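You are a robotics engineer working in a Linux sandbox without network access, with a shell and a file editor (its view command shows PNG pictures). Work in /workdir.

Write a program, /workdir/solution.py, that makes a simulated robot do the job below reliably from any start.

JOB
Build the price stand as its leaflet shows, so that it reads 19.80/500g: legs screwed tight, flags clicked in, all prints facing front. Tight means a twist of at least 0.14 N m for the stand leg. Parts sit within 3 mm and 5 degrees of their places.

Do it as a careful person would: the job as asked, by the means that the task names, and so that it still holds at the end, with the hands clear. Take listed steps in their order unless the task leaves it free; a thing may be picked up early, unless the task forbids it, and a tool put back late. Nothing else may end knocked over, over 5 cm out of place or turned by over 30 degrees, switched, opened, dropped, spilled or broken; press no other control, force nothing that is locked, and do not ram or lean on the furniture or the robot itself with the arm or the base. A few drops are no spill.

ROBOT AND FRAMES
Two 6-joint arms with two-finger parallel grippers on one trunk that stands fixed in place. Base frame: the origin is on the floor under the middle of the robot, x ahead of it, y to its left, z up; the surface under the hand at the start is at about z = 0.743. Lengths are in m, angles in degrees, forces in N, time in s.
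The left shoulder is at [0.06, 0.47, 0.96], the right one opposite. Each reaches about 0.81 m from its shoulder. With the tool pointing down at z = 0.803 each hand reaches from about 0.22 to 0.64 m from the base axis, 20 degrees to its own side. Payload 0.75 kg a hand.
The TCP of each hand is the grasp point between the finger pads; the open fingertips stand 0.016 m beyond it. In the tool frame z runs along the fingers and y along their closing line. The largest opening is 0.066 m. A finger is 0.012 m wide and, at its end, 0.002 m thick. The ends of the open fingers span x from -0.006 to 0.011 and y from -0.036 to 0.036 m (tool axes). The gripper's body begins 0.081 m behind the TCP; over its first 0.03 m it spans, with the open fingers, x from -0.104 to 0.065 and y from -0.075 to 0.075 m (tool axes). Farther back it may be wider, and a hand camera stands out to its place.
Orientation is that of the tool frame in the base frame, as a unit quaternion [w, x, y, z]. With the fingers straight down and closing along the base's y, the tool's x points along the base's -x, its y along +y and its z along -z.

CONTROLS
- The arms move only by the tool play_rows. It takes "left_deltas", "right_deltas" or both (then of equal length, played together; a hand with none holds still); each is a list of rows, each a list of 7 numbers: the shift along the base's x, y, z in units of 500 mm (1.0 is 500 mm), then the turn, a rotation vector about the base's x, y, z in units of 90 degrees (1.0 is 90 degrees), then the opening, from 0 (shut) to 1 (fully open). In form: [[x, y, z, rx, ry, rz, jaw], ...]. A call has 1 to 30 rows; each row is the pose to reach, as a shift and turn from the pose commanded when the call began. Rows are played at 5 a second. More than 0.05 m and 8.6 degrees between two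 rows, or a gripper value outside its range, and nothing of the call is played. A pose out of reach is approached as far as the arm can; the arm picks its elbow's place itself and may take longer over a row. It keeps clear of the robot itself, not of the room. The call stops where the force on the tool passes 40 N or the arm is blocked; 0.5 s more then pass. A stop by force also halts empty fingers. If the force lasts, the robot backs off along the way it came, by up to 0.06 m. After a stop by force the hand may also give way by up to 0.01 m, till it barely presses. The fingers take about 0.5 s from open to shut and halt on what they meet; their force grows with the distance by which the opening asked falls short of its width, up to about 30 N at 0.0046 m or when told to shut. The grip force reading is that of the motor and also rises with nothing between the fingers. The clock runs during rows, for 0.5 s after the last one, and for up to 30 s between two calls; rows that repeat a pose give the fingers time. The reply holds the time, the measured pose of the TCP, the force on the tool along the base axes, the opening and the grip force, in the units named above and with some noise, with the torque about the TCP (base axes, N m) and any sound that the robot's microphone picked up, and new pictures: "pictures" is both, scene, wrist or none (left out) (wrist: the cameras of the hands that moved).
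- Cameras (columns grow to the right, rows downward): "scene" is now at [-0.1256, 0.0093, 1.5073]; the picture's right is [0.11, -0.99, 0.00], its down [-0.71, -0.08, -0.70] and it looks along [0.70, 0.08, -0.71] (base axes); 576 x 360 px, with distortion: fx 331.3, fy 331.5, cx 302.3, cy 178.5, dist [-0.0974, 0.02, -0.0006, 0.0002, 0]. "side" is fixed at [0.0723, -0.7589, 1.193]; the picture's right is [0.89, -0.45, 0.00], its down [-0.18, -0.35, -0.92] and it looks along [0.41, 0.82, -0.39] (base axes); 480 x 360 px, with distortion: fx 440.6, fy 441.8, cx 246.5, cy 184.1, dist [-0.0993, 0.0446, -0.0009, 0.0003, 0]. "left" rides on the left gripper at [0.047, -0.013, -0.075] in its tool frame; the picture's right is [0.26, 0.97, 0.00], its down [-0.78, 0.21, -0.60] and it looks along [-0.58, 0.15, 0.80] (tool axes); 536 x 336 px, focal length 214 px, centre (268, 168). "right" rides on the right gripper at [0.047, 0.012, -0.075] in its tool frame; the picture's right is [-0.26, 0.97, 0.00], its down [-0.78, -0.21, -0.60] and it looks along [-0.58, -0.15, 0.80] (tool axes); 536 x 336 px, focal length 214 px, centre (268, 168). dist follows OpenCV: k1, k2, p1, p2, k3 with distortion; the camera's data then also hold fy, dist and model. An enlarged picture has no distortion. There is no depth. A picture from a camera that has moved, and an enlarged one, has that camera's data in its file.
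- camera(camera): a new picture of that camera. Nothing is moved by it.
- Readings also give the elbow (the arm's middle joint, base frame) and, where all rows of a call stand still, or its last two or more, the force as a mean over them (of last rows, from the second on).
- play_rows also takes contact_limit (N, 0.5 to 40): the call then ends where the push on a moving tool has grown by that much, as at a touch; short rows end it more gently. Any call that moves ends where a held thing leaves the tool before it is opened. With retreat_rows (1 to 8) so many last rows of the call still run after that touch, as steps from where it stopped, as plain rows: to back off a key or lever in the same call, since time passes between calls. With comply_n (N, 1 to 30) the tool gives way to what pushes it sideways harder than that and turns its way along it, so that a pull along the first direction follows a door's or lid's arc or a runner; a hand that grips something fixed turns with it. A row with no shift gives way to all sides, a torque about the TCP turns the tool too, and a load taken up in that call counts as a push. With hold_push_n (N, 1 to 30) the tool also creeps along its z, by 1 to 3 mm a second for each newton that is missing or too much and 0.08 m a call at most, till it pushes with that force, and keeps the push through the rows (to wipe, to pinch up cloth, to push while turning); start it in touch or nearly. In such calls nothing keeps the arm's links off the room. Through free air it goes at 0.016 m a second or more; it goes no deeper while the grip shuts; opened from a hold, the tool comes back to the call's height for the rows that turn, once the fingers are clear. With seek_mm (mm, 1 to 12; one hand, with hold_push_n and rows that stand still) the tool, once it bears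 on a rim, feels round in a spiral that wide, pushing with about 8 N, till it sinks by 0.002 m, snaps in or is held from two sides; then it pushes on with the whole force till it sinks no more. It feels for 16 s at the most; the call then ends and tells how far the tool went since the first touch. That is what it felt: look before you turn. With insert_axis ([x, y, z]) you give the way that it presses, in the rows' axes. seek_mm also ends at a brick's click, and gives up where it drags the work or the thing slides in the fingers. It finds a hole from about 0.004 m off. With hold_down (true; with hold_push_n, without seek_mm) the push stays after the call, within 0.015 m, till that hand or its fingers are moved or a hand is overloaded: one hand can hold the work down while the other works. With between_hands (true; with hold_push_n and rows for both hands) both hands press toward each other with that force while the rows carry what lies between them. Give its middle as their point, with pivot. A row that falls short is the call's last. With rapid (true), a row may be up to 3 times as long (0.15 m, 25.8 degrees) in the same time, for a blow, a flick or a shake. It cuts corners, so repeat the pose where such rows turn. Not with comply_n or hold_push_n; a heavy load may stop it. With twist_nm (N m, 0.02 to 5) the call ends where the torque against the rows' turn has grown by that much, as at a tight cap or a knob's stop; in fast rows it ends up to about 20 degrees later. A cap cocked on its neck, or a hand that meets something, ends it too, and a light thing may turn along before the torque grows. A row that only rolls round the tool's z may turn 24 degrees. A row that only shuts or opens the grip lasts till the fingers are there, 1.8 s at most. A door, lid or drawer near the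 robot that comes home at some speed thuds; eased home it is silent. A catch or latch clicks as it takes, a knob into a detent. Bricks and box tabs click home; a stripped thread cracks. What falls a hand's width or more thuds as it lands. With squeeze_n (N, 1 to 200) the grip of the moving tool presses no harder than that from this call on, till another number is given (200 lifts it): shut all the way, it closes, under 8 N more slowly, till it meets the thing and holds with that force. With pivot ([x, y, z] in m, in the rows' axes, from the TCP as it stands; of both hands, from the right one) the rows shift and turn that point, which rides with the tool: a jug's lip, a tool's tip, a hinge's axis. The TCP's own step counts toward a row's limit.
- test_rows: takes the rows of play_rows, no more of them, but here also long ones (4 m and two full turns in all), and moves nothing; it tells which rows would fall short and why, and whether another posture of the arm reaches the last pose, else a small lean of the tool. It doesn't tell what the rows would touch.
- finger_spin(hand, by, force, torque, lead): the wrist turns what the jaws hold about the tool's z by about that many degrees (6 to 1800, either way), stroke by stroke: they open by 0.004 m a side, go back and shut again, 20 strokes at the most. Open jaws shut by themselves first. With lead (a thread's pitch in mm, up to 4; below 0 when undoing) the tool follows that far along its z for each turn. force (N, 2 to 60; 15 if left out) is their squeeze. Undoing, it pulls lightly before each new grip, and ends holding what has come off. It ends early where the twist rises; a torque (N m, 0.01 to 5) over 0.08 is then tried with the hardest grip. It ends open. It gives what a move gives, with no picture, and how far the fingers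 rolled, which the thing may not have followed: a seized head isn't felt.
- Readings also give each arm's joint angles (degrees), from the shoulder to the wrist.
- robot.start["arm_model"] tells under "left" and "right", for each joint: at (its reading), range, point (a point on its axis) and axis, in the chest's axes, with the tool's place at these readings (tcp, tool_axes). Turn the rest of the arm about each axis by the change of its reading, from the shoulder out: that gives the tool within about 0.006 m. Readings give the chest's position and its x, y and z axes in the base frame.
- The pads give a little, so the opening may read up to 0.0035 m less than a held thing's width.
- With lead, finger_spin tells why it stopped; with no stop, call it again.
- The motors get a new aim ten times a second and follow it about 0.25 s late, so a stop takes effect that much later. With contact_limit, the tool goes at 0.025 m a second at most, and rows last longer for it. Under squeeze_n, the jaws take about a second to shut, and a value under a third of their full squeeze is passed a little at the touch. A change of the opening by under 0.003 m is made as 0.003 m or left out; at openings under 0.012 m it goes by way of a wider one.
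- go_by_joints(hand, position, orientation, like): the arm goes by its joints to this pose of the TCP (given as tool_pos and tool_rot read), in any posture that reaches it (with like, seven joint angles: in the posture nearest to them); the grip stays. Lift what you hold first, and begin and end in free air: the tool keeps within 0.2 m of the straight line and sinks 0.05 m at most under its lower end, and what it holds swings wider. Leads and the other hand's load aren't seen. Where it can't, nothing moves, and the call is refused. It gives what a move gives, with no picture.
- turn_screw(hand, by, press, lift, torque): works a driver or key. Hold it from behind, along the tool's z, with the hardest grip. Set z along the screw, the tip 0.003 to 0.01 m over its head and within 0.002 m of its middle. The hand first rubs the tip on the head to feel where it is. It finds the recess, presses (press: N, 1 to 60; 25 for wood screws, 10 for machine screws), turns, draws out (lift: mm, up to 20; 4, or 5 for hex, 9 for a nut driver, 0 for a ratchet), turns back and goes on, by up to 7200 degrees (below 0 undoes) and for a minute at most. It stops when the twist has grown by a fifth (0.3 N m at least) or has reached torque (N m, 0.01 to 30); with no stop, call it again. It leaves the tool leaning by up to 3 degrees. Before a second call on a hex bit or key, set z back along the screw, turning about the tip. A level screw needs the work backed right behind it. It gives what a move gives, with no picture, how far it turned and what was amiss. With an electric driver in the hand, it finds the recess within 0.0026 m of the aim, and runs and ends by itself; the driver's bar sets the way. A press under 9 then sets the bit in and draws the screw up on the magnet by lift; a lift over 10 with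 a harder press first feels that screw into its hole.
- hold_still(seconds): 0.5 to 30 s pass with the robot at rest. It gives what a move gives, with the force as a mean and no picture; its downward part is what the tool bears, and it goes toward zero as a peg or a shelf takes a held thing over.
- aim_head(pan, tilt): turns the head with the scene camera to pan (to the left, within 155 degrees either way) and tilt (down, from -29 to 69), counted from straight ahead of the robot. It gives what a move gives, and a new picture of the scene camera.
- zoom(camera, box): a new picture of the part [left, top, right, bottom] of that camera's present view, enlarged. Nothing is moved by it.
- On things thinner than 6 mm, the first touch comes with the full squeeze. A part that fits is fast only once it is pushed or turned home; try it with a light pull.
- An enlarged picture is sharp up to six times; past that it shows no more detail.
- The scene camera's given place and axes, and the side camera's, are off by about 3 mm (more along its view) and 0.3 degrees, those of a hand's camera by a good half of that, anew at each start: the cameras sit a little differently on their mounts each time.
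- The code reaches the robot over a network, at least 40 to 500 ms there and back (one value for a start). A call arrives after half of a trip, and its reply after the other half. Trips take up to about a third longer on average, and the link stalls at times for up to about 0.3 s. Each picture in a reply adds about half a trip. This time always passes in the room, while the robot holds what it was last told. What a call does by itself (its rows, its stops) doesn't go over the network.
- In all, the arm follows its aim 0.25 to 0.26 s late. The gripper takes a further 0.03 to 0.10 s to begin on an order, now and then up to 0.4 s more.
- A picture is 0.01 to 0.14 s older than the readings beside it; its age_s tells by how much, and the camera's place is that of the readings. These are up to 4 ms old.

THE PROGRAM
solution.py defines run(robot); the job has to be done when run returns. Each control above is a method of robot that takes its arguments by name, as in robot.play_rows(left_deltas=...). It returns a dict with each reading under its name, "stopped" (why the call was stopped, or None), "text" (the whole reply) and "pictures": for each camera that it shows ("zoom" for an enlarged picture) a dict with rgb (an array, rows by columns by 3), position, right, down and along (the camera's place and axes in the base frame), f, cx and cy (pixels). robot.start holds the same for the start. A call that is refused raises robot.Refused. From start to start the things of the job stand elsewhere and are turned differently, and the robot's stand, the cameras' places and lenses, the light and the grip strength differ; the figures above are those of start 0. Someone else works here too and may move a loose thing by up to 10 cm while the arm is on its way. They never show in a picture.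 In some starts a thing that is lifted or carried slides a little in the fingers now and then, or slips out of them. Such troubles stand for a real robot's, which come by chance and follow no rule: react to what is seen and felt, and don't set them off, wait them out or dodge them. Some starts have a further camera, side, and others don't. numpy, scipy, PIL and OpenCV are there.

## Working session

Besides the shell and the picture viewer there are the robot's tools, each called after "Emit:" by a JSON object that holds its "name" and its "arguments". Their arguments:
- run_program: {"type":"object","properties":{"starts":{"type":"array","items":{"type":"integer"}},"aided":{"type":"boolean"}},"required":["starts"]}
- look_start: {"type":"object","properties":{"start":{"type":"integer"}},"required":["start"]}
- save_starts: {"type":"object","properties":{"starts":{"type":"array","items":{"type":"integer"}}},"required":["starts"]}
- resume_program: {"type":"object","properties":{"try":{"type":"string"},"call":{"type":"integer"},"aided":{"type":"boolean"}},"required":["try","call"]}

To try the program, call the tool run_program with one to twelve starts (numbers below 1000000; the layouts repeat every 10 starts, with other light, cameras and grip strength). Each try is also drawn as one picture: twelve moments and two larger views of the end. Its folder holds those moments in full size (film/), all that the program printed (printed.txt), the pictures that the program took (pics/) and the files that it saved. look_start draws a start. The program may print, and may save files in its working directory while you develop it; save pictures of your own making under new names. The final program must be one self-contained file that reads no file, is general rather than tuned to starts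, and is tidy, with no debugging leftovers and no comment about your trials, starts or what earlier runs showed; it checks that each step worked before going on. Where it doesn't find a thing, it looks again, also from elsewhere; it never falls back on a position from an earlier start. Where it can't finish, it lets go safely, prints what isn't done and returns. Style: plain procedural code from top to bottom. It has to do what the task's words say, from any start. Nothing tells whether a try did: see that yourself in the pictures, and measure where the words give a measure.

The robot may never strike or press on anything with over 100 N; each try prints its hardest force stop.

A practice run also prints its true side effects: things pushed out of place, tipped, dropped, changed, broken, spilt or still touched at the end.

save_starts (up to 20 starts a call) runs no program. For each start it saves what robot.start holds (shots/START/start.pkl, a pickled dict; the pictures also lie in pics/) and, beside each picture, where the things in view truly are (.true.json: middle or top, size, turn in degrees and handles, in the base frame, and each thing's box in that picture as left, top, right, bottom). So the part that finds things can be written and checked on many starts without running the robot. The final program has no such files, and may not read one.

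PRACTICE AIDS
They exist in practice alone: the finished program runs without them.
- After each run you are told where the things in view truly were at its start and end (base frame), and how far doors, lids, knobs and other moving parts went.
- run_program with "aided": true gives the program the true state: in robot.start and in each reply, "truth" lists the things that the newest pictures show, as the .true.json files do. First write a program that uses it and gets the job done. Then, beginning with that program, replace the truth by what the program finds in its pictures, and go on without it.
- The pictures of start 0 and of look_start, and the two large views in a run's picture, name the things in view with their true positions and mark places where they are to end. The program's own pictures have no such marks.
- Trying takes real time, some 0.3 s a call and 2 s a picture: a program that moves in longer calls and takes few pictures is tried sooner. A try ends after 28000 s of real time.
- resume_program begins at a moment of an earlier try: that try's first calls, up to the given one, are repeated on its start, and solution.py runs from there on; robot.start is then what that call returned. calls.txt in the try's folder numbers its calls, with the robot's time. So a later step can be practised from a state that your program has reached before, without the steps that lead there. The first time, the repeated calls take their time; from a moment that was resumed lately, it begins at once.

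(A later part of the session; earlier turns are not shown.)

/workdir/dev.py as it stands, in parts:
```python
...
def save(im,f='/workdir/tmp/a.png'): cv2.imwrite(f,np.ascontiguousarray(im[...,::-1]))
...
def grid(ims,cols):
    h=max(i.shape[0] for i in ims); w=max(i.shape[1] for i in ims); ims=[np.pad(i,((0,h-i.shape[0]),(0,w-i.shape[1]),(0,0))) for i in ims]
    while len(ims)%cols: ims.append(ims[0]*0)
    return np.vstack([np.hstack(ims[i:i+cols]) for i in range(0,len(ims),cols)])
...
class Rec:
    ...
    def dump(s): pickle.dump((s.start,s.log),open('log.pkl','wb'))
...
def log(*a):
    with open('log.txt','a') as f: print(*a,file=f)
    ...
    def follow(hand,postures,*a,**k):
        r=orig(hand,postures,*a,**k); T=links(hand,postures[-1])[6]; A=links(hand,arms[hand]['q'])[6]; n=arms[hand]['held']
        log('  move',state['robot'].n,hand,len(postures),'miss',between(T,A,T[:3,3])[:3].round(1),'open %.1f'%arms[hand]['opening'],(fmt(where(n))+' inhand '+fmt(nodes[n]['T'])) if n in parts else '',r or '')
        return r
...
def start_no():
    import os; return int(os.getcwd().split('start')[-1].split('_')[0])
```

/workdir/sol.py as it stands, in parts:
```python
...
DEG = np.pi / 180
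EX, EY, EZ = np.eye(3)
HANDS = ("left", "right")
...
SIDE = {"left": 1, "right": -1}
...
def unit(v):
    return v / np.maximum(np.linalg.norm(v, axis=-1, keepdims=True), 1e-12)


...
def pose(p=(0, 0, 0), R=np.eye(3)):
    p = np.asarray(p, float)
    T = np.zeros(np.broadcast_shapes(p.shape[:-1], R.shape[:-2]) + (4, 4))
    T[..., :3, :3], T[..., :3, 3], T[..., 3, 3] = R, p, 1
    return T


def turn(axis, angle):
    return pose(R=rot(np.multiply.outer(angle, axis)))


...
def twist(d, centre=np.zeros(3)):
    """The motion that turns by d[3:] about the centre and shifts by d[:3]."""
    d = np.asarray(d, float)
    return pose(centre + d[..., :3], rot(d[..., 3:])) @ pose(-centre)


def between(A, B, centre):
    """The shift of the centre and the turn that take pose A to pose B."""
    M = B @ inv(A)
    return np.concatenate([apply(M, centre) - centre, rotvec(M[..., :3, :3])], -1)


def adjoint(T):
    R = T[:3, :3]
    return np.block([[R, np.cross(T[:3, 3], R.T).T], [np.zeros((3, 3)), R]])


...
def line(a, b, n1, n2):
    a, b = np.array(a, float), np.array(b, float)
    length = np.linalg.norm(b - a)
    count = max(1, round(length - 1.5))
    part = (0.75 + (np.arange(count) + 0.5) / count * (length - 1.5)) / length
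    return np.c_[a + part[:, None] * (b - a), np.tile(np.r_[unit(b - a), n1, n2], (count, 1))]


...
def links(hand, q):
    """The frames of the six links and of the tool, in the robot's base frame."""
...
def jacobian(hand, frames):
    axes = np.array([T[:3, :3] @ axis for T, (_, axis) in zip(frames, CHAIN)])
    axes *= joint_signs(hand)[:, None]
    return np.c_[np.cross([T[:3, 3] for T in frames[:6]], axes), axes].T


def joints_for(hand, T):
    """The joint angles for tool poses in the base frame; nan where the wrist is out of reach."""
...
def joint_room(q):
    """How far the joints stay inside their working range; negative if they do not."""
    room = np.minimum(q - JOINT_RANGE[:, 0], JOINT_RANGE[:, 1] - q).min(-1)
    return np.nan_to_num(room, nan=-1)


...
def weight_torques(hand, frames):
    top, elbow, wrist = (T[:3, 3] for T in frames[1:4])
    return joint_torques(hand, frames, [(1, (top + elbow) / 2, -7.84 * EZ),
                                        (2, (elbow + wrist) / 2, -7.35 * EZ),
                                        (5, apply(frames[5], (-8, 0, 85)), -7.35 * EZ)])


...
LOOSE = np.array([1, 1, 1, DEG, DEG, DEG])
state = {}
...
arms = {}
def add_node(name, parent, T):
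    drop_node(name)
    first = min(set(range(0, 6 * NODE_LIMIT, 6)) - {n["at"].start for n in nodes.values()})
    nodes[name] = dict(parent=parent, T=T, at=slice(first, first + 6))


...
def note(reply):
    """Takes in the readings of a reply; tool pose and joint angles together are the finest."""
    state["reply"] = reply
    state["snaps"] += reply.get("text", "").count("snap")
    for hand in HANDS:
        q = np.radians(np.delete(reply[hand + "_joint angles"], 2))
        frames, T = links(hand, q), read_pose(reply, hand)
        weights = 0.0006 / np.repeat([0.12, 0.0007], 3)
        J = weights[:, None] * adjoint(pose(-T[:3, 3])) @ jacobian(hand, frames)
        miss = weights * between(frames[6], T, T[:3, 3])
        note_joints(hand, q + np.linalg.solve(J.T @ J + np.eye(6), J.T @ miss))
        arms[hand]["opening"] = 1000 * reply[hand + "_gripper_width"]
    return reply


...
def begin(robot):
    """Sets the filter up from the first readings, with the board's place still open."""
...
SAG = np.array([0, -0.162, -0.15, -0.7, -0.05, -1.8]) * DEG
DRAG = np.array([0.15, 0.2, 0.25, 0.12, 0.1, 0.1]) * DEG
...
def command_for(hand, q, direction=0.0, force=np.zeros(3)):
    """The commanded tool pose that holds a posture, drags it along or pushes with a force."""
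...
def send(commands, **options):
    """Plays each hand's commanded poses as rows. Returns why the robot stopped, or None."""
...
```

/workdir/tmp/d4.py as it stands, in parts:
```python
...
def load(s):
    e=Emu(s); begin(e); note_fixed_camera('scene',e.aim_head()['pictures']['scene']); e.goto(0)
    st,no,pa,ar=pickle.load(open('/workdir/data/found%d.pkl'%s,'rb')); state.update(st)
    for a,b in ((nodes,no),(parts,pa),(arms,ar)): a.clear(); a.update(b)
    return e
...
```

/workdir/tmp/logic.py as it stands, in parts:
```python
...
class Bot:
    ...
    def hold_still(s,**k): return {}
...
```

View /workdir/tmp/a.png

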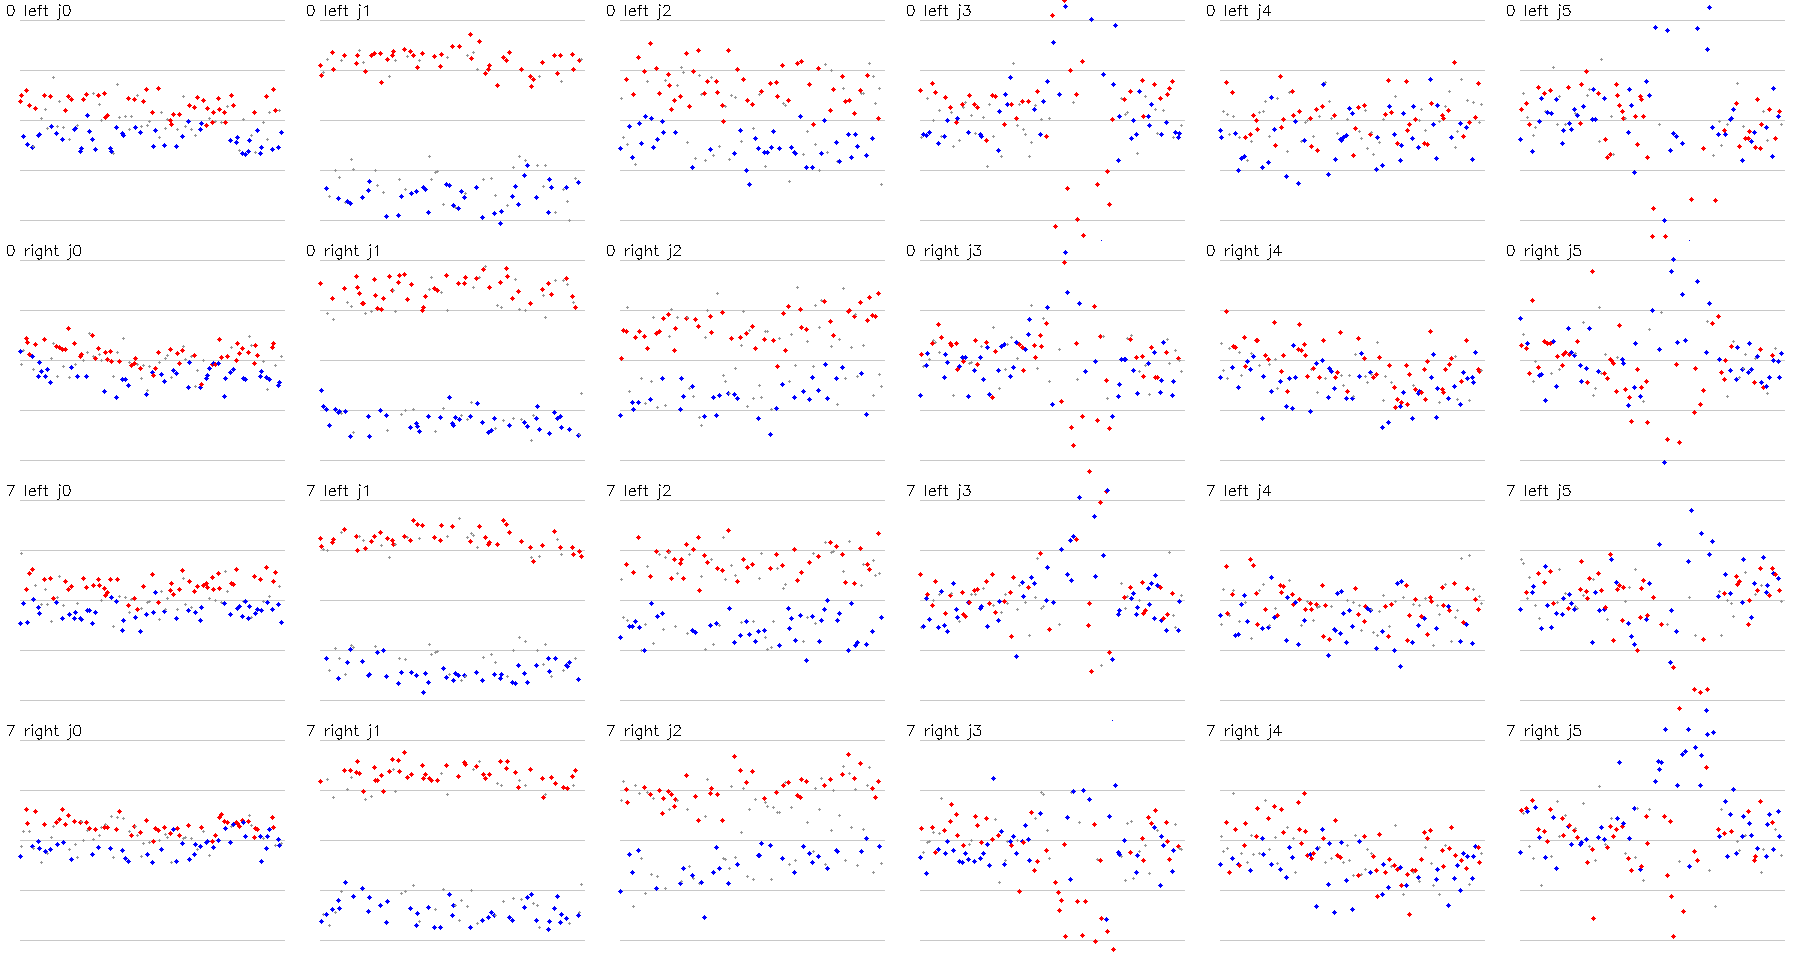

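```bash
cd /workdir && cat > tmp/e1c.py <<'E'
from dev import *
for s in (0,7):
  L=pickle.load(open('/workdir/runs/021_start%d/e1.pkl'%s,'rb'))
  for h in HANDS:
    R=[l for i,l in enumerate([l for l in L if l[0]==h]) if not 88<=i<132]
    E=[];D=[];C=[];Q=[];JJ=[];M=[];CC=[]
    for hh,mode,q0,u,c0,c1,q1,t0,t1,st in R:
        tq=weight_torques(h,links(h,q1)); E.append((c1-q1-SAG*tq)/DEG); D.append((q1-q0)/DEG); C.append((c1-c0)/DEG); Q.append(q1/DEG); M.append(mode); CC.append(c1/DEG)
        F=links(h,q1); JJ.append(adjoint(pose(-F[6][:3,3]))@jacobian(h,F))
    E,D,C,Q,JJ,M,CC=map(np.array,(E,D,C,Q,JJ,M,CC))
    k=M==0; res=np.zeros((k.sum(),6))
    for j in range(6):
        A=np.c_[np.ones(k.sum()),np.sign(D[k,j])]; c=np.linalg.lstsq(A,E[k,j],rcond=None)[0]; res[:,j]=E[k,j]-A@c
    print(s,h,'sd',res.std(0)); print(np.corrcoef(res.T)[np.triu_indices(6,1)])
    X=np.einsum('nij,nj->ni',JJ[k],res*DEG)/LOOSE; print('cart sd',X.std(0))
    # periodicity
    for j in (0,1,2,4):
        kk=(np.abs(D[:,j])>.15)&(M!=3); A=np.c_[np.ones(kk.sum()),np.sign(D[kk,j])]; r=E[kk,j]-A@np.linalg.lstsq(A,E[kk,j],rcond=None)[0]
        out=[]
        for X in (Q,CC):
            per=np.exp(np.linspace(np.log(0.05),np.log(10),6000)); p=np.abs(np.exp(2j*np.pi*X[kk,j][None]/per[:,None])@r)**2/(len(r)*(r**2).sum())*2
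            out.append('%.4f %.2f'%(per[p.argmax()],p.max()))
        print('  j',j,out,end='')
    print()
E
./py tmp/e1c.py
```

```text
0 left sd [0.08 0.1  0.2  0.18 0.23 0.24]
[-0.09  0.06 -0.55 -0.05  0.72 -0.41  0.11  0.1  -0.04 -0.23 -0.81  0.01  0.17 -0.78  0.01]
cart sd [0.54 0.58 0.86 0.11 0.12 0.13]
  j 0 ['0.0737 0.21', '0.0729 0.18']  j 1 ['4.8129 0.31', '0.0861 0.24']  j 2 ['0.1056 0.20', '0.0628 0.20']  j 4 ['3.3894 0.23', '3.4377 0.26']
0 right sd [0.12 0.09 0.14 0.18 0.19 0.27]
[-0.07 -0.06 -0.61  0.14  0.83 -0.5   0.19  0.01 -0.21 -0.31 -0.72  0.09  0.22 -0.77  0.04]
cart sd [0.58 0.64 0.62 0.11 0.12 0.12]
  j 0 ['1.8330 0.18', '0.0592 0.25']  j 1 ['0.0971 0.17', '0.1309 0.19']  j 2 ['0.0574 0.24', '0.0711 0.21']  j 4 ['0.2199 0.19', '0.1945 0.19']
7 left sd [0.1  0.08 0.13 0.16 0.14 0.19]
[-0.04  0.14 -0.71 -0.01  0.71 -0.74  0.2   0.82 -0.2  -0.31 -0.71  0.17  0.16 -0.78 -0.19]
cart sd [0.56 0.5  0.48 0.12 0.12 0.11]
  j 0 ['0.0577 0.19', '0.1456 0.17']  j 1 ['0.1448 0.19', '0.0603 0.20']  j 2 ['0.1360 0.16', '0.0688 0.19']  j 4 ['4.9771 0.19', '0.0829 0.23']
7 right sd [0.07 0.1  0.2  0.16 0.21 0.17]
[ 0.09  0.07 -0.52  0.16  0.66 -0.63 -0.02  0.71 -0.09 -0.03 -0.84  0.12 -0.04 -0.61  0.01]
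cart sd [0.63 0.45 0.71 0.15 0.13 0.12]
  j 0 ['0.1913 0.23', '0.0939 0.32']  j 1 ['0.3035 0.15', '0.0648 0.15']  j 2 ['0.2876 0.25', '0.3170 0.17']  j 4 ['0.1090 0.21', '0.0946 0.20']
```

```bash
cd /workdir && cat > tmp/e2.py <<'E'
import sys; sys.path.insert(0,'/workdir')
from dev import *
def run(robot):
    begin(robot); add_node('base','board',pose((-450,0,-750)))
    goal={h:joints_for(h,pose((380,200*SIDE[h],900))@turn(EZ,-SIDE[h]*30*DEG)@turn(EY,170*DEG)) for h in HANDS}
    for h in HANDS: follow(h,np.linspace(arms[h]['q'],goal[h],16)[1:],False)
    h='right'; g=goal[h]; C=command_for(h,g)
    def rep(tag): log(tag,(arms[h]['q']-g)/DEG,(arms['left']['q']-goal['left'])/DEG)
    for k in range(8): send({h:[C]}); rep('same1')
    for k in range(5): send({h:[C]*8}); rep('same8')
    for k in range(3): note(robot.hold_still(seconds=1)); rep('still')
    for k in range(10): send({h:[pose((0.1*(k+1),0,0))@C]}); rep('tiny')
    s=np.ones(6)*2*DEG
    for k in range(8): send({h:[command_for(h,g-s,-1)]*3+[command_for(h,g-s/2,1)]+[command_for(h,g,1)]*1}); rep('there1')
    for k in range(8): send({h:[command_for(h,g-s,-1)]*3+[command_for(h,g-s/2,1)]+[command_for(h,g,1)]*12}); rep('there12')
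    T=command_for(h,g,1); o=np.roll(Rotation.from_matrix(T[:3,:3]).as_quat(),1)
    for k in range(8):
        arms[h]['command']=T
        send({h:[command_for(h,g-s,-1)]*2})
        note(robot.go_by_joints(hand=h,position=(T[:3,3]/1000).tolist(),orientation=o.tolist(),like=list(state['reply'][h+'_joint angles']))); rep('joints')
    for k in range(6):
        note(robot.go_by_joints(hand=h,position=(T[:3,3]/1000).tolist(),orientation=o.tolist(),like=list(state['reply'][h+'_joint angles']))); rep('joints same')
E
cp tmp/e2.py solution.py
```

```text
(no output)
```

Emit:
{"name": "run_program", "arguments": {"starts": [0]}}

```text
start 0: the program ran to its end; ended at 124 s after 68 calls; force stops 0; side effects: none; picture: runs/022_start0/film.png
truly, at the start (base frame, m): tile rail middle [0.535, -0.01, 0.768], turned -90.0 degrees; yuan tile middle [0.656, -0.183, 0.748], turned -71.0 degrees; number one tile middle [0.309, -0.016, 0.779], turned 177.0 degrees; number nine tile middle [0.382, -0.298, 0.771], turned -136.0 degrees; point tile middle [0.571, -0.235, 0.78], turned -90.0 degrees; number eight tile middle [0.599, 0.136, 0.779], turned -174.0 degrees; number zero tile middle [0.625, -0.064, 0.771], turned -108.0 degrees; weight tile middle [0.455, 0.215, 0.78], turned -90.0 degrees; red name card middle [0.595, -0.01, 0.814], turned -90.0 degrees; stand leg middle [0.354, 0.127, 0.762], turned -173.0 degrees; stand leg middle [0.355, -0.165, 0.782], turned -90.0 degrees; orange star flag middle [0.33, 0.05, 0.832], turned -90.0 degrees; green round flag middle [0.33, -0.07, 0.831], turned -90.0 degrees; number five tile middle [0.339, -0.235, 0.78], turned -90.0 degrees; number three tile middle [0.397, 0.215, 0.78], turned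 -90.0 degrees; stand foot middle [0.43, -0.01, 0.763], turned -90.0 degrees
truly, at the end (base frame, m): tile rail middle [0.535, -0.01, 0.768], turned -90.0 degrees; yuan tile middle [0.656, -0.183, 0.748], turned -71.0 degrees; number one tile middle [0.309, -0.016, 0.779], turned 177.0 degrees; number nine tile middle [0.382, -0.298, 0.771], turned -136.0 degrees; point tile middle [0.571, -0.235, 0.78], turned -90.0 degrees; number eight tile middle [0.599, 0.136, 0.779], turned -174.0 degrees; number zero tile middle [0.625, -0.064, 0.771], turned -108.0 degrees; weight tile middle [0.455, 0.215, 0.78], turned -90.0 degrees; red name card middle [0.595, -0.01, 0.814], turned -90.0 degrees; stand leg middle [0.354, 0.127, 0.762], turned -173.0 degrees; stand leg middle [0.355, -0.165, 0.782], turned -90.0 degrees; orange star flag middle [0.33, 0.05, 0.832], turned -90.0 degrees; green round flag middle [0.33, -0.07, 0.831], turned -90.0 degrees; number three tile middle [0.397, 0.215, 0.78], turned -90.0 degrees; number five tile middle [0.339, -0.235, 0.78], turned -90.0 degrees; clear divider middle [0.39, -0.36, 0.79], turned 0.0 degrees
```

```bash
cd /workdir && cat runs/022_start0/log.txt
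```

```text
same1 [-0.04  0.02  0.05  0.03  0.08 -0.05] [ 0.07  0.1  -0.03 -0.16 -0.11  0.16]
same1 [-0.04  0.01  0.05  0.03  0.08 -0.05] [ 0.1   0.07 -0.04 -0.17 -0.05  0.17]
same1 [-0.03  0.    0.04  0.03  0.09 -0.04] [ 0.1   0.06 -0.03 -0.17 -0.04  0.18]
same1 [-0.03 -0.04  0.06  0.03  0.09 -0.04] [ 0.1   0.06 -0.03 -0.17 -0.04  0.18]
same1 [-0.04 -0.04  0.06  0.05  0.09 -0.11] [ 0.1   0.06 -0.03 -0.17 -0.04  0.18]
same1 [-0.04 -0.05  0.05  0.05  0.09 -0.11] [ 0.1   0.05 -0.03 -0.17 -0.04  0.17]
same1 [-0.06 -0.07  0.06  0.08  0.05 -0.08] [ 0.11  0.04 -0.03 -0.16 -0.04  0.18]
same1 [-0.06 -0.07  0.06  0.08  0.05 -0.08] [ 0.11  0.04 -0.03 -0.16 -0.04  0.18]
same8 [-0.06 -0.08  0.06  0.08  0.06 -0.08] [ 0.11  0.03 -0.03 -0.16 -0.03  0.18]
same8 [-0.07 -0.09  0.06  0.14  0.06 -0.1 ] [ 0.11  0.03 -0.02 -0.16 -0.02  0.18]
same8 [-0.06 -0.1   0.06  0.14  0.07 -0.1 ] [ 0.11  0.02 -0.02 -0.16 -0.02  0.18]
same8 [-0.06 -0.11  0.06  0.14  0.08 -0.1 ] [ 0.11  0.02 -0.02 -0.16 -0.02  0.18]
same8 [-0.06 -0.15  0.08  0.14  0.08 -0.1 ] [ 0.11 -0.02 -0.   -0.16 -0.02  0.18]
still [-0.06 -0.16  0.07  0.14  0.08 -0.1 ] [ 0.11 -0.05  0.05 -0.16 -0.04  0.18]
still [-0.06 -0.16  0.07  0.14  0.08 -0.1 ] [ 0.11 -0.06  0.04 -0.16 -0.04  0.18]
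still [-0.06 -0.17  0.07  0.14  0.09 -0.1 ] [ 0.11 -0.06  0.04 -0.16 -0.04  0.18]
tiny [-0.06 -0.17  0.07  0.14  0.09 -0.1 ] [ 0.11 -0.07  0.04 -0.16 -0.03  0.18]
tiny [-0.06 -0.17  0.07  0.14  0.09 -0.1 ] [ 0.11 -0.07  0.04 -0.16 -0.03  0.18]
tiny [-0.06 -0.18  0.07  0.14  0.09 -0.1 ] [ 0.11 -0.07  0.04 -0.16 -0.03  0.18]
tiny [-0.06 -0.18  0.07  0.14  0.09 -0.1 ] [ 0.11 -0.07  0.04 -0.16 -0.03  0.18]
tiny [-0.05 -0.18  0.05  0.16  0.04 -0.1 ] [ 0.11 -0.07  0.04 -0.16 -0.03  0.18]
tiny [-0.05 -0.16  0.    0.16  0.06 -0.1 ] [ 0.11 -0.07  0.04 -0.16 -0.03  0.18]
tiny [-0.06 -0.16 -0.01  0.16  0.06 -0.1 ] [ 0.11 -0.07  0.04 -0.16 -0.03  0.18]
tiny [-0.05 -0.16 -0.02  0.16  0.06 -0.1 ] [ 0.11 -0.07  0.04 -0.16 -0.03  0.18]
tiny [-0.06 -0.16 -0.02  0.16  0.06 -0.1 ] [ 0.12 -0.07  0.03 -0.16 -0.03  0.18]
tiny [-0.06 -0.16 -0.04  0.16  0.06 -0.1 ] [ 0.13 -0.09  0.04 -0.15 -0.02  0.18]
there1 [ 0.24  0.03 -0.3  -0.1   0.06  0.27] [ 0.13 -0.09  0.04 -0.15 -0.02  0.18]
there1 [-0.01  0.13 -0.34 -0.05  0.17 -0.08] [ 0.13 -0.09  0.04 -0.15 -0.02  0.18]
there1 [ 0.01 -0.14  0.1  -0.06 -0.35 -0.11] [ 0.14 -0.1   0.05 -0.15 -0.01  0.19]
there1 [ 0.12 -0.31  0.36 -0.05 -0.44 -0.  ] [ 0.14 -0.11  0.05 -0.17 -0.04  0.19]
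there1 [ 0.01 -0.19  0.11 -0.13 -0.2  -0.09] [ 0.14 -0.11  0.05 -0.17 -0.04  0.19]
there1 [ 0.1  -0.19  0.06  0.05 -0.12 -0.1 ] [ 0.14 -0.11  0.05 -0.17 -0.04  0.19]
there1 [ 0.13 -0.28  0.36 -0.07 -0.34  0.11] [ 0.14 -0.12  0.05 -0.17 -0.03  0.19]
there1 [ 0.18 -0.43  0.4   0.08 -0.05 -0.01] [ 0.14 -0.15  0.07 -0.17 -0.04  0.19]
there12 [ 0.32 -0.29  0.12 -0.26  0.38  0.58] [ 0.14 -0.15  0.07 -0.17 -0.04  0.19]
there12 [ 0.15 -0.16 -0.13 -0.05  0.25  0.16] [ 0.14 -0.16  0.07 -0.17 -0.03  0.19]
there12 [ 0.07 -0.23  0.18  0.01  0.07  0.12] [ 0.15 -0.16  0.06 -0.16 -0.04  0.19]
there12 [ 0.05 -0.06  0.33 -0.04  0.    0.19] [ 0.15 -0.17  0.06 -0.16 -0.03  0.19]
there12 [ 0.12 -0.18  0.5   0.04 -0.52 -0.02] [ 0.15 -0.17  0.06 -0.16 -0.03  0.19]
there12 [ 0.13  0.16 -0.03 -0.27 -0.12  0.27] [ 0.15 -0.17  0.06 -0.16 -0.03  0.19]
there12 [ 0.01  0.06 -0.11  0.12  0.07 -0.21] [ 0.15 -0.17  0.06 -0.16 -0.03  0.19]
there12 [-0.14 -0.08 -0.03  0.15 -0.03 -0.23] [ 0.15 -0.18  0.06 -0.16 -0.02  0.19]
joints [ 0.11 -0.16 -0.01 -0.04 -0.31 -0.08] [ 0.15 -0.18  0.06 -0.16 -0.02  0.19]
joints [ 0.17 -0.2   0.13 -0.22 -0.34  0.1 ] [ 0.15 -0.18  0.06 -0.16 -0.02  0.19]
joints [ 0.22 -0.09 -0.12 -0.27 -0.02 -0.02] [ 0.15 -0.18  0.06 -0.16 -0.02  0.19]
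joints [ 0.19 -0.09 -0.05 -0.33 -0.12  0.2 ] [ 0.15 -0.18  0.06 -0.16 -0.02  0.19]
joints [ 0.31 -0.02 -0.2  -0.45  0.    0.39] [ 0.15 -0.18  0.06 -0.16 -0.02  0.19]
joints [ 0.08 -0.17  0.07 -0.12 -0.3  -0.02] [ 0.15 -0.18  0.06 -0.16 -0.02  0.19]
joints [ 0.19  0.01 -0.22 -0.36  0.01  0.31] [ 0.15 -0.18  0.06 -0.16 -0.02  0.19]
joints [ 0.02 -0.07 -0.15  0.04 -0.03 -0.13] [ 0.15 -0.18  0.06 -0.16 -0.02  0.19]
joints same [ 0.03  0.01  0.05  0.05 -0.03 -0.02] [ 0.15 -0.18  0.06 -0.16 -0.02  0.19]
joints same [ 0.03  0.02  0.08  0.05 -0.04 -0.02] [ 0.15 -0.18  0.06 -0.16 -0.02  0.19]
joints same [ 0.03  0.03  0.1   0.05 -0.04 -0.02] [ 0.15 -0.18  0.06 -0.16 -0.02  0.19]
joints same [ 0.04  0.04  0.1   0.03 -0.04 -0.02] [ 0.15 -0.18  0.06 -0.16 -0.02  0.19]
joints same [ 0.04  0.05  0.13  0.04 -0.04 -0.01] [ 0.15 -0.18  0.06 -0.16 -0.02  0.19]
joints same [ 0.04  0.07  0.14  0.05 -0.02 -0.02] [ 0.15 -0.18  0.06 -0.16 -0.02  0.19]
```

```bash
cd /workdir
cat > tmp/e3.py <<'E'
import sys; sys.path.insert(0,'/workdir')
from dev import *
def run(robot):
    begin(robot); add_node('base','board',pose((-450,0,-750)))
    r=np.random.default_rng(start_no()); L=[]
    for k in range(200):
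        hold=(1,2,3,5)[k%4]; fast=(k//4)%2; cmds={}; rec={}; n=0
        for h in HANDS:
            q=arms[h]['q'].copy()
            while True:
                if k%8==0 or k<2: T=pose((r.uniform(300,600),r.uniform(150,330)*SIDE[h],r.uniform(930,980)))@turn(EZ,-SIDE[h]*r.uniform(10,50)*DEG)@turn(EY,(180+r.uniform(-45,15))*DEG)@turn(EZ,r.uniform(-60,60)*DEG)
                else:
                    T=links(h,q)[6]; T=twist(np.r_[unit(r.normal(size=3))*(70 if fast else 20),r.normal(size=3)*(4 if fast else 0)*DEG],T[:3,3])@T
                g=joints_for(h,T)
                if joint_room(g)>5*DEG and 915<T[2,3]<1000 and 150<T[1,3]*SIDE[h]<350 and 290<T[0,3]<610 and g[4]>25*DEG and T[2,2]<-0.6: break
            rec[h]=(q,g)
        n=14 if k%8==0 or k<2 else 2 if fast else 4
        for h in HANDS:
            q,g=rec[h]; c=[command_for(h,p,np.sign(g-q)) for p in np.linspace(q,g,n+1)[1:]]
            cmds[h]=c+c[-1:]*(hold-1)+[command_for(h,g)]
        st=send(cmds)
        for h in HANDS: L.append((h,hold,n,*rec[h],arms[h]['q'].copy(),st))
    pickle.dump(L,open('e3.pkl','wb'))
E
cp tmp/e3.py solution.py
```

```text
(no output)
```

Emit:
{"name": "run_program", "arguments": {"starts": [0,7,3]}}

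```text
start 0: the program ran to its end; ended at 460 s after 202 calls; force stops 0; side effects: none; picture: runs/023_start0/film.png
truly, at the start (base frame, m): tile rail middle [0.535, -0.01, 0.768], turned -90.0 degrees; yuan tile middle [0.656, -0.183, 0.748], turned -71.0 degrees; number one tile middle [0.309, -0.016, 0.779], turned 177.0 degrees; number nine tile middle [0.382, -0.298, 0.771], turned -136.0 degrees; point tile middle [0.571, -0.235, 0.78], turned -90.0 degrees; number eight tile middle [0.599, 0.136, 0.779], turned -174.0 degrees; number zero tile middle [0.625, -0.064, 0.771], turned -108.0 degrees; weight tile middle [0.455, 0.215, 0.78], turned -90.0 degrees; red name card middle [0.595, -0.01, 0.814], turned -90.0 degrees; stand leg middle [0.354, 0.127, 0.762], turned -173.0 degrees; stand leg middle [0.355, -0.165, 0.782], turned -90.0 degrees; orange star flag middle [0.33, 0.05, 0.832], turned -90.0 degrees; green round flag middle [0.33, -0.07, 0.831], turned -90.0 degrees; number five tile middle [0.339, -0.235, 0.78], turned -90.0 degrees; number three tile middle [0.397, 0.215, 0.78], turned -90.0 degrees; stand foot middle [0.43, -0.01, 0.763], turned -90.0 degrees
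truly, at the end (base frame, m): tile rail middle [0.535, -0.01, 0.768], turned -90.0 degrees; yuan tile middle [0.656, -0.183, 0.748], turned -71.0 degrees; number one tile middle [0.309, -0.016, 0.779], turned 177.0 degrees; number nine tile middle [0.382, -0.298, 0.771], turned -136.0 degrees; point tile middle [0.571, -0.235, 0.78], turned -90.0 degrees; number eight tile middle [0.599, 0.136, 0.779], turned -174.0 degrees; number zero tile middle [0.625, -0.064, 0.771], turned -108.0 degrees; weight tile middle [0.455, 0.215, 0.78], turned -90.0 degrees; red name card middle [0.595, -0.01, 0.814], turned -90.0 degrees; stand leg middle [0.354, 0.127, 0.762], turned -173.0 degrees; stand leg middle [0.355, -0.165, 0.782], turned -90.0 degrees; orange star flag middle [0.33, 0.05, 0.832], turned -90.0 degrees; green round flag middle [0.33, -0.07, 0.831], turned -90.0 degrees; number three tile middle [0.397, 0.215, 0.78], turned -90.0 degrees; number seven tile middle [0.571, 0.215, 0.78], turned -90.0 degrees; clear divider middle [0.39, -0.36, 0.79], turned 0.0 degrees

start 7: the program ran to its end; ended at 417 s after 202 calls; force stops 0; side effects: none; picture: runs/023_start7/film.png
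truly, at the start (base frame, m): tile rail middle [0.561, -0.051, 0.769], turned -91.0 degrees; yuan tile middle [0.475, -0.328, 0.771], turned 34.0 degrees; number one tile middle [0.612, 0.135, 0.78], turned 32.0 degrees; number nine tile middle [0.348, -0.069, 0.779], turned 88.0 degrees; point tile middle [0.621, -0.265, 0.781], turned -90.0 degrees; number eight tile middle [0.5, 0.132, 0.779], turned -10.0 degrees; number zero tile middle [0.588, -0.337, 0.771], turned 17.0 degrees; weight tile middle [0.505, 0.185, 0.78], turned -90.0 degrees; red name card middle [0.645, -0.04, 0.815], turned -90.0 degrees; stand leg middle [0.393, 0.122, 0.762], turned 94.0 degrees; stand leg middle [0.405, -0.195, 0.783], turned -90.0 degrees; orange star flag middle [0.38, 0.02, 0.833], turned -90.0 degrees; green round flag middle [0.38, -0.1, 0.831], turned -90.0 degrees; number three tile middle [0.447, 0.185, 0.78], turned -90.0 degrees; number five tile middle [0.389, -0.265, 0.78], turned -90.0 degrees; clear divider middle [0.44, -0.41, 0.79], turned 0.0 degrees
truly, at the end (base frame, m): tile rail middle [0.561, -0.051, 0.769], turned -91.0 degrees; yuan tile middle [0.475, -0.328, 0.771], turned 34.0 degrees; number one tile middle [0.612, 0.135, 0.78], turned 32.0 degrees; number nine tile middle [0.348, -0.069, 0.779], turned 88.0 degrees; point tile middle [0.621, -0.265, 0.781], turned -90.0 degrees; number eight tile middle [0.5, 0.132, 0.779], turned -10.0 degrees; number zero tile middle [0.588, -0.337, 0.771], turned 17.0 degrees; weight tile middle [0.505, 0.185, 0.78], turned -90.0 degrees; red name card middle [0.645, -0.04, 0.815], turned -90.0 degrees; stand leg middle [0.393, 0.122, 0.762], turned 94.0 degrees; stand leg middle [0.405, -0.195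, 0.783], turned -90.0 degrees; orange star flag middle [0.38, 0.02, 0.833], turned -90.0 degrees; green round flag middle [0.38, -0.1, 0.831], turned -90.0 degrees; number three tile middle [0.447, 0.185, 0.78], turned -90.0 degrees; number seven tile middle [0.621, 0.185, 0.781], turned -90.0 degrees; number five tile middle [0.389, -0.265, 0.78], turned -90.0 degrees

start 3: the program ran to its end; ended at 458 s after 202 calls; force stops 0; side effects: none; picture: runs/023_start3/film.png
truly, at the start (base frame, m): tile rail middle [0.535, -0.01, 0.768], turned -90.0 degrees; yuan tile middle [0.529, -0.32, 0.764], turned 161.0 degrees; number one tile middle [0.36, 0.278, 0.771], turned -127.0 degrees; number nine tile middle [0.303, -0.171, 0.779], turned 91.0 degrees; point tile middle [0.571, -0.235, 0.78], turned -90.0 degrees; number eight tile middle [0.251, 0.133, 0.745], turned 91.0 degrees; number zero tile middle [0.657, -0.208, 0.748], turned -79.0 degrees; weight tile middle [0.455, 0.215, 0.78], turned -90.0 degrees; red name card middle [0.595, -0.01, 0.814], turned -90.0 degrees; stand leg middle [0.355, 0.145, 0.782], turned -90.0 degrees; stand leg middle [0.355, -0.165, 0.782], turned -90.0 degrees; orange star flag middle [0.33, 0.05, 0.832], turned -90.0 degrees; green round flag middle [0.33, -0.07, 0.831], turned -90.0 degrees; number three tile middle [0.397, 0.215, 0.78], turned -90.0 degrees; stand foot middle [0.43, -0.01, 0.763], turned -90.0 degrees; number five tile middle [0.339, -0.235, 0.78], turned -90.0 degrees
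truly, at the end (base frame, m): tile rail middle [0.535, -0.01, 0.768], turned -90.0 degrees; yuan tile middle [0.529, -0.32, 0.764], turned 161.0 degrees; number one tile middle [0.36, 0.278, 0.771], turned -127.0 degrees; number nine tile middle [0.303, -0.171, 0.779], turned 91.0 degrees; point tile middle [0.571, -0.235, 0.78], turned -90.0 degrees; number eight tile middle [0.251, 0.133, 0.745], turned 91.0 degrees; number zero tile middle [0.657, -0.208, 0.748], turned -79.0 degrees; weight tile middle [0.455, 0.215, 0.78], turned -90.0 degrees; red name card middle [0.595, -0.01, 0.814], turned -90.0 degrees; stand leg middle [0.355, 0.145, 0.782], turned -90.0 degrees; stand leg middle [0.355, -0.165, 0.782], turned -90.0 degrees; orange star flag middle [0.33, 0.05, 0.832], turned -90.0 degrees; green round flag middle [0.33, -0.07, 0.831], turned -90.0 degrees; number three tile middle [0.397, 0.215, 0.78], turned -90.0 degrees; number seven tile middle [0.571, 0.215, 0.78], turned -90.0 degrees; stand foot middle [0.43, -0.01, 0.763], turned -90.0 degrees
```

```bash
cd /workdir && cat > tmp/e3a.py <<'E'
from dev import *
ALL=[]
for s in (0,7,3):
  L=pickle.load(open('/workdir/runs/023_start%d/e3.pkl'%s,'rb'))
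  for h in HANDS:
    R=[l for l in L if l[0]==h and not l[-1]]
    hold,n,q0,g,q1=[np.array([l[i] for l in R]) for i in range(1,6)]
    E=(g-q1)/DEG; V=(g-q0)/DEG/n[:,None]; tq=np.array([weight_torques(h,links(h,q)) for q in g]); ALL.append((hold,n,E,V,tq,g))
    print(s,h,len(R))
    for j in range(6):
        k=(np.abs(V[:,j]*n)>0.6)&(hold>=3); S=np.sign(V[k,j]); A=np.c_[1+0*S,S,tq[k,j]-tq[:,j].mean(),S*(np.abs(tq[k,j])-np.abs(tq[:,j]).mean()),V[k,j]]
        c=np.linalg.lstsq(A,E[k,j],rcond=1e-4)[0]; print('   j',j,c.round(3),'sd %.2f -> %.2f'%(np.sqrt((E[k,j]**2).mean()),(E[k,j]-A@c).std()),'tq %.1f'%tq[:,j].mean())
hold,n,E,V,tq,g=[np.concatenate(x) for x in zip(*ALL)]
for H in (1,2,3,5):
    out=[]
    for j in range(6):
        k=(np.abs(V[:,j]*n)>0.6)&(hold==H); S=np.sign(V[k,j]); A=np.c_[S,V[k,j]]; c=np.linalg.lstsq(A,E[k,j],rcond=None)[0]; out.append('%.2f %.3f sd%.2f'%(*c,(E[k,j]-A@c).std()))
    print(H,' | '.join(out))
E
./py tmp/e3a.py
```

```text
0 left 200
   j 0 [-0.03  0.    0.    0.   -0.02] sd 0.16 -> 0.15 tq 0.0
   j 1 [-0.11  0.04 -0.05  0.01 -0.01] sd 0.24 -> 0.20 tq 5.7
   j 2 [ 0.23 -0.02 -0.04 -0.17 -0.01] sd 0.41 -> 0.32 tq 3.3
   j 3 [ 0.01  0.04 -0.31 -0.3   0.  ] sd 0.17 -> 0.16 tq -0.0
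   j 4 [-0.19  0.05 -0.08  0.02 -0.01] sd 0.30 -> 0.23 tq 0.1
   j 5 [-0.   -0.04 -5.67 -2.49 -0.01] sd 0.24 -> 0.22 tq -0.0
0 right 200
   j 0 [-0.07 -0.04  0.    0.   -0.02] sd 0.15 -> 0.11 tq 0.0
   j 1 [-0.08  0.04 -0.02 -0.01 -0.  ] sd 0.19 -> 0.16 tq 5.9
   j 2 [ 0.12 -0.03 -0.46 -0.16  0.  ] sd 0.32 -> 0.29 tq 3.3
   j 3 [ 0.05 -0.07  0.17  0.13  0.01] sd 0.20 -> 0.18 tq 0.0
   j 4 [-0.1  -0.06 -0.    0.02  0.  ] sd 0.23 -> 0.19 tq 0.2
   j 5 [-0.02 -0.04 -3.53 -1.84  0.  ] sd 0.20 -> 0.19 tq -0.0
7 left 200
   j 0 [-0.08  0.01  0.    0.   -0.03] sd 0.14 -> 0.10 tq 0.0
   j 1 [-0.01 -0.02  0.05  0.01  0.01] sd 0.14 -> 0.12 tq 5.7
   j 2 [ 0.03  0.07  0.14 -0.19  0.  ] sd 0.19 -> 0.17 tq 3.3
   j 3 [ 0.   -0.02  0.06 -0.17  0.01] sd 0.15 -> 0.15 tq -0.0
   j 4 [-0.04  0.01 -0.43  0.18 -0.  ] sd 0.17 -> 0.16 tq 0.2
   j 5 [-0.06 -0.04  0.55 -0.47  0.01] sd 0.18 -> 0.17 tq 0.0
7 right 200
   j 0 [-0.01 -0.02  0.    0.   -0.01] sd 0.11 -> 0.10 tq 0.0
   j 1 [-0.05  0.01  0.   -0.   -0.  ] sd 0.17 -> 0.17 tq 5.4
   j 2 [ 0.07  0.04 -0.33 -0.12  0.  ] sd 0.32 -> 0.31 tq 3.3
   j 3 [0.04 0.01 0.1  0.07 0.02] sd 0.19 -> 0.18 tq 0.0
   j 4 [-0.11 -0.02 -0.16  0.4   0.01] sd 0.26 -> 0.23 tq 0.2
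   j 5 [-0.03 -0.01  0.34  4.66  0.01] sd 0.22 -> 0.22 tq 0.0
3 left 200
   j 0 [ 0.06 -0.    0.    0.   -0.01] sd 0.15 -> 0.13 tq 0.0
   j 1 [-0.13  0.03 -0.03 -0.   -0.01] sd 0.19 -> 0.12 tq 5.2
   j 2 [ 0.22  0.12  0.06  0.01 -0.01] sd 0.34 -> 0.24 tq 3.3
   j 3 [-0.02 -0.04 -0.42  0.13  0.01] sd 0.16 -> 0.14 tq -0.0
   j 4 [-0.18 -0.   -0.23  0.04  0.  ] sd 0.28 -> 0.21 tq 0.2
   j 5 [ 0.11 -0.03 -0.65 -0.96  0.01] sd 0.24 -> 0.21 tq 0.0
3 right 200
   j 0 [ 0.04 -0.03  0.    0.   -0.01] sd 0.13 -> 0.12 tq 0.0
   j 1 [-0.1   0.04 -0.    0.01  0.  ] sd 0.19 -> 0.15 tq 5.5
   j 2 [ 0.16  0.05 -0.14 -0.26 -0.  ] sd 0.30 -> 0.23 tq 3.3
   j 3 [-0.   -0.03 -0.09  0.38  0.  ] sd 0.21 -> 0.21 tq -0.0
   j 4 [-0.1  -0.02 -0.21  0.19  0.01] sd 0.21 -> 0.19 tq 0.1
   j 5 [ 0.07 -0.01 -0.35  4.54 -0.  ] sd 0.25 -> 0.24 tq -0.0
1 0.03 -0.008 sd0.13 | 0.24 0.058 sd0.15 | 0.21 0.013 sd0.28 | 0.07 0.007 sd0.18 | 0.08 0.003 sd0.23 | 0.10 0.003 sd0.22
2 -0.02 -0.015 sd0.12 | 0.08 0.011 sd0.17 | 0.11 0.001 sd0.24 | 0.00 0.024 sd0.19 | -0.00 0.007 sd0.21 | 0.00 0.017 sd0.24
3 -0.01 -0.015 sd0.13 | 0.06 -0.005 sd0.17 | 0.06 -0.003 sd0.28 | -0.04 0.017 sd0.19 | -0.02 0.005 sd0.22 | -0.05 0.013 sd0.22
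5 -0.01 -0.016 sd0.13 | -0.01 -0.001 sd0.17 | 0.02 -0.004 sd0.29 | -0.01 0.000 sd0.17 | -0.02 -0.000 sd0.21 | -0.02 -0.002 sd0.22
```

```bash
cd /workdir && cat > tmp/e3b.py <<'E'
from dev import *
ims=[]
for s in (0,7,3):
  L=pickle.load(open('/workdir/runs/023_start%d/e3.pkl'%s,'rb'))
  for h in HANDS:
    R=[l for l in L if l[0]==h and l[1]>=3]
    X=np.array([between(links(h,l[4])[6],links(h,l[5])[6],links(h,l[4])[6][:3,3])/LOOSE for l in R])
    print(s,h,'mean',X.mean(0),'sd',X.std(0))
    im=np.full((200,600,3),255,np.uint8)
    for v in (-2,0,2): cv2.line(im,(0,100-v*20),(600,100-v*20),(200,200,200))
    for j,c in enumerate(((255,0,0),(0,160,0),(0,0,255))): cv2.polylines(im,[np.int32(np.c_[np.arange(len(X))*6,100-20*X[:,j]])],False,c)
    ims.append(im)
save(grid(ims,2))
E
./py tmp/e3b.py
```

```text
0 left mean [ 0.25 -0.33  0.37  0.04  0.02 -0.04] sd [0.93 1.08 0.92 0.12 0.14 0.16]
0 right mean [-0.04  0.38 -0.05 -0.05  0.04  0.05] sd [0.94 1.12 0.96 0.12 0.14 0.14]
7 left mean [-0.23 -0.54  0.12 -0.    0.01 -0.03] sd [0.79 0.87 0.8  0.13 0.15 0.14]
7 right mean [-0.12  0.02 -0.1  -0.04  0.06  0.01] sd [0.77 0.72 1.4  0.14 0.16 0.12]
3 left mean [ 0.51  0.01  0.07  0.06  0.07 -0.05] sd [0.9  0.82 0.84 0.14 0.15 0.14]
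3 right mean [ 0.51 -0.04  0.1  -0.05  0.    0.03] sd [0.89 0.86 0.8  0.13 0.15 0.15]
```

View /workdir/tmp/a.png

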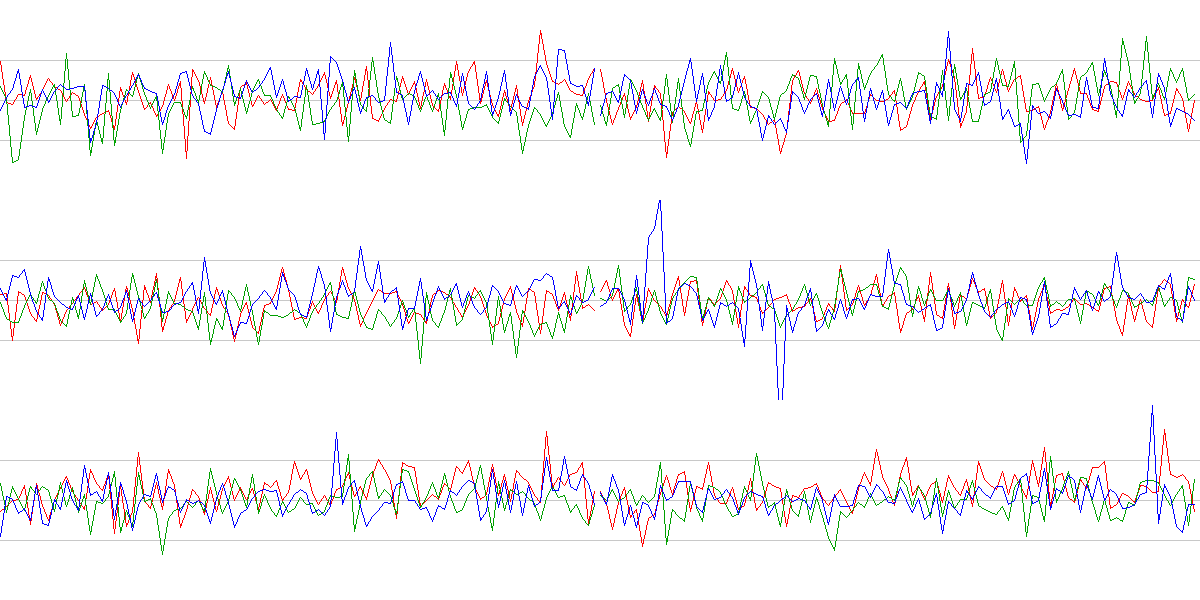

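```bash
cd /workdir && cat > tmp/e3c.py <<'E'
from dev import *
A=[]
for s in (0,7,3):
  L=pickle.load(open('/workdir/runs/023_start%d/e3.pkl'%s,'rb'))
  for l in L:
    h=l[0]
    if l[1]<3: continue
    X=between(links(h,l[4])[6],links(h,l[5])[6],links(h,l[4])[6][:3,3])/LOOSE
    A.append(np.r_[l[4][2]/DEG,X[:3]])
    if np.abs(X[:3]).max()>2.8: print(s,h,l[2],(l[4]/DEG).round(0),((l[4]-l[3])/DEG).round(1),((l[4]-l[5])/DEG).round(1),X[:3].round(1))
A=np.array(A)
for a,b in ((14,30),(30,45),(45,60),(60,90),(90,170)):
    k=(A[:,0]>a)&(A[:,0]<=b); print(a,b,k.sum(),A[k,1:].mean(0),A[k,1:].std(0))
E
./py tmp/e3c.py
```

```text
0 left 2 [ 36.  -4. 108.   0.  61.   0.] [-14.5  -2.9   2.9   8.1  -5.5 -19.7] [-0.5 -0.1  0.2  0.2  0.2 -0.6] [-0.2 -3.1  0.5]
0 left 2 [ 38.   2. 115.  -4.  45.  10.] [  2.2   6.1   7.1  -4.7 -15.9   9.1] [-0.4 -0.2  0.6  0.1 -0.4 -0.4] [ 0.3 -3.   1.5]
0 right 2 [34. 18. 89. -7. 38. 46.] [ 10.3   0.3   0.9 -14.1  -0.4  21. ] [-0.2  0.3 -0.5 -0.2  0.1  0.1] [-2.9  1.3 -0.3]
0 left 2 [ 35.  -8. 114.  10.  66.   3.] [ 13.6  -1.3 -10.  -10.9   7.2  22.3] [-0.5  0.4 -0.2  0.2 -0.2 -0.5] [-2.9 -0.9  1.4]
0 right 2 [ 16.  37.  58.   1.  95. -25.] [-2.8 11.4 -8.6 -5.7  8.4 -4.6] [ 0.2 -0.1  0.8 -0.  -0.4  0.1] [ 2.  -1.   3.4]
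0 left 4 [ 18.  39.  50.  -7. 104.  20.] [-0.8  4.5 -9.4 -0.3  4.8 -1.5] [-0.   0.1  0.4 -0.2 -0.3  0. ] [ 0.  -1.2  2.9]
0 right 2 [18. 27. 72. 16. 57. 31.] [ -7.4   9.7 -19.7  11.   11.8 -16.2] [ 0.1 -0.1 -0.3  0.1  0.   0.1] [-0.6 -1.8 -3.2]
0 right 2 [ 38.  31.  66. -13.  94. -31.] [  9.6 -11.1  19.7  -3.7 -12.1  12.7] [-0.3 -0.4  0.6 -0.1 -0.1  0.2] [ 0.   3.1 -0.8]
0 left 2 [21. 14. 94. -1. 72. 24.] [-6.9 -7.1  5.1  1.5  5.5 -2.6] [-0.  -0.4  0.9  0.2 -0.3  0.2] [ 3.5 -0.7  1.7]
0 right 2 [ 31.  21.  77.  -5.  68. -50.] [ 8.7 -1.1 -3.9 -4.4  3.2 13.9] [-0.3 -0.3  0.6  0.1 -0.3 -0.3] [-0.1  3.2  1. ]
7 right 4 [ 22.  42.  44.   0.  92. -24.] [-1.1  5.3 -9.   0.   3.8 -1. ] [ 0.1 -0.2  0.9  0.  -0.7  0.1] [ 0.6 -0.5  3.1]
7 right 4 [ 23.  47.  35.   0.  96. -23.] [ 1.6  4.8 -8.5 -0.   3.7  1.6] [-0.1 -0.1  1.   0.  -0.7 -0.1] [-0.   0.5  3.6]
7 right 2 [ 21.  49.  41.   5.  86. -27.] [  0.6  14.7 -17.6  -2.6   1.8   1.1] [ 0.1  0.2  0.6 -0.1 -0.8  0.1] [-0.3 -0.6  5.7]
7 right 2 [26. 55. 23. -3. 95. 50.] [ -2.7  20.6 -34.1   2.5  10.6  -6.5] [ 0.1 -0.4 -0.7  0.1  0.4  0.2] [ 0.1 -1.4 -8.2]
7 left 2 [ 40.  19.  93. -15.  40.  37.] [  9.8  -5.9  19.3 -17.5 -18.3  16.7] [-0.3 -0.1  0.4 -0.2 -0.2  0.1] [-0.7 -3.2  1.1]
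7 left 2 [ 25.  14.  91.  -7.  68. -47.] [ 10.9  -6.5  15.6  -9.  -11.9  17.9] [-0.4  0.1  0.  -0.   0.1  0.1] [-0.6 -2.9  0.7]
3 left 4 [29. 43. 51.  4. 73. -3.] [-1.5  1.5 -0.2  0.4 -1.2 -1.6] [ 0.  -0.   0.7  0.1 -0.6 -0. ] [0.5 0.1 3.4]
3 left 2 [ 40.  11.  97.  -5.  71. -12.] [ -8.6  -5.1   8.8  -0.9  -5.7 -13. ] [ 0.3 -0.2  0.7 -0.  -0.3  0.2] [3.4 0.1 2.1]
3 right 4 [ 32.  45.  44.   5. 105.  73.] [ 1.3  4.8 -9.4  0.4  4.5  1.7] [-0.1  0.2  0.6  0.1 -0.3  0. ] [0.4 1.  4.7]
3 right 2 [ 26.  11. 104.   8.  72.  58.] [ -4.1 -14.1  21.9  -0.8 -12.5  -3.7] [ 0.2 -0.4  0.7  0.  -0.1  0. ] [3.5 0.2 0.8]
14 30 3 [ 0.33 -0.46 -2.86] [0.23 0.64 4.19]
30 45 20 [ 0.25 -0.23  1.97] [0.69 1.07 1.6 ]
45 60 41 [ 0.26 -0.04  0.44] [0.72 1.15 1.12]
60 90 185 [ 0.04 -0.05  0.03] [0.93 1.02 0.82]
90 170 351 [ 0.18 -0.1  -0.01] [0.95 0.91 0.76]
```

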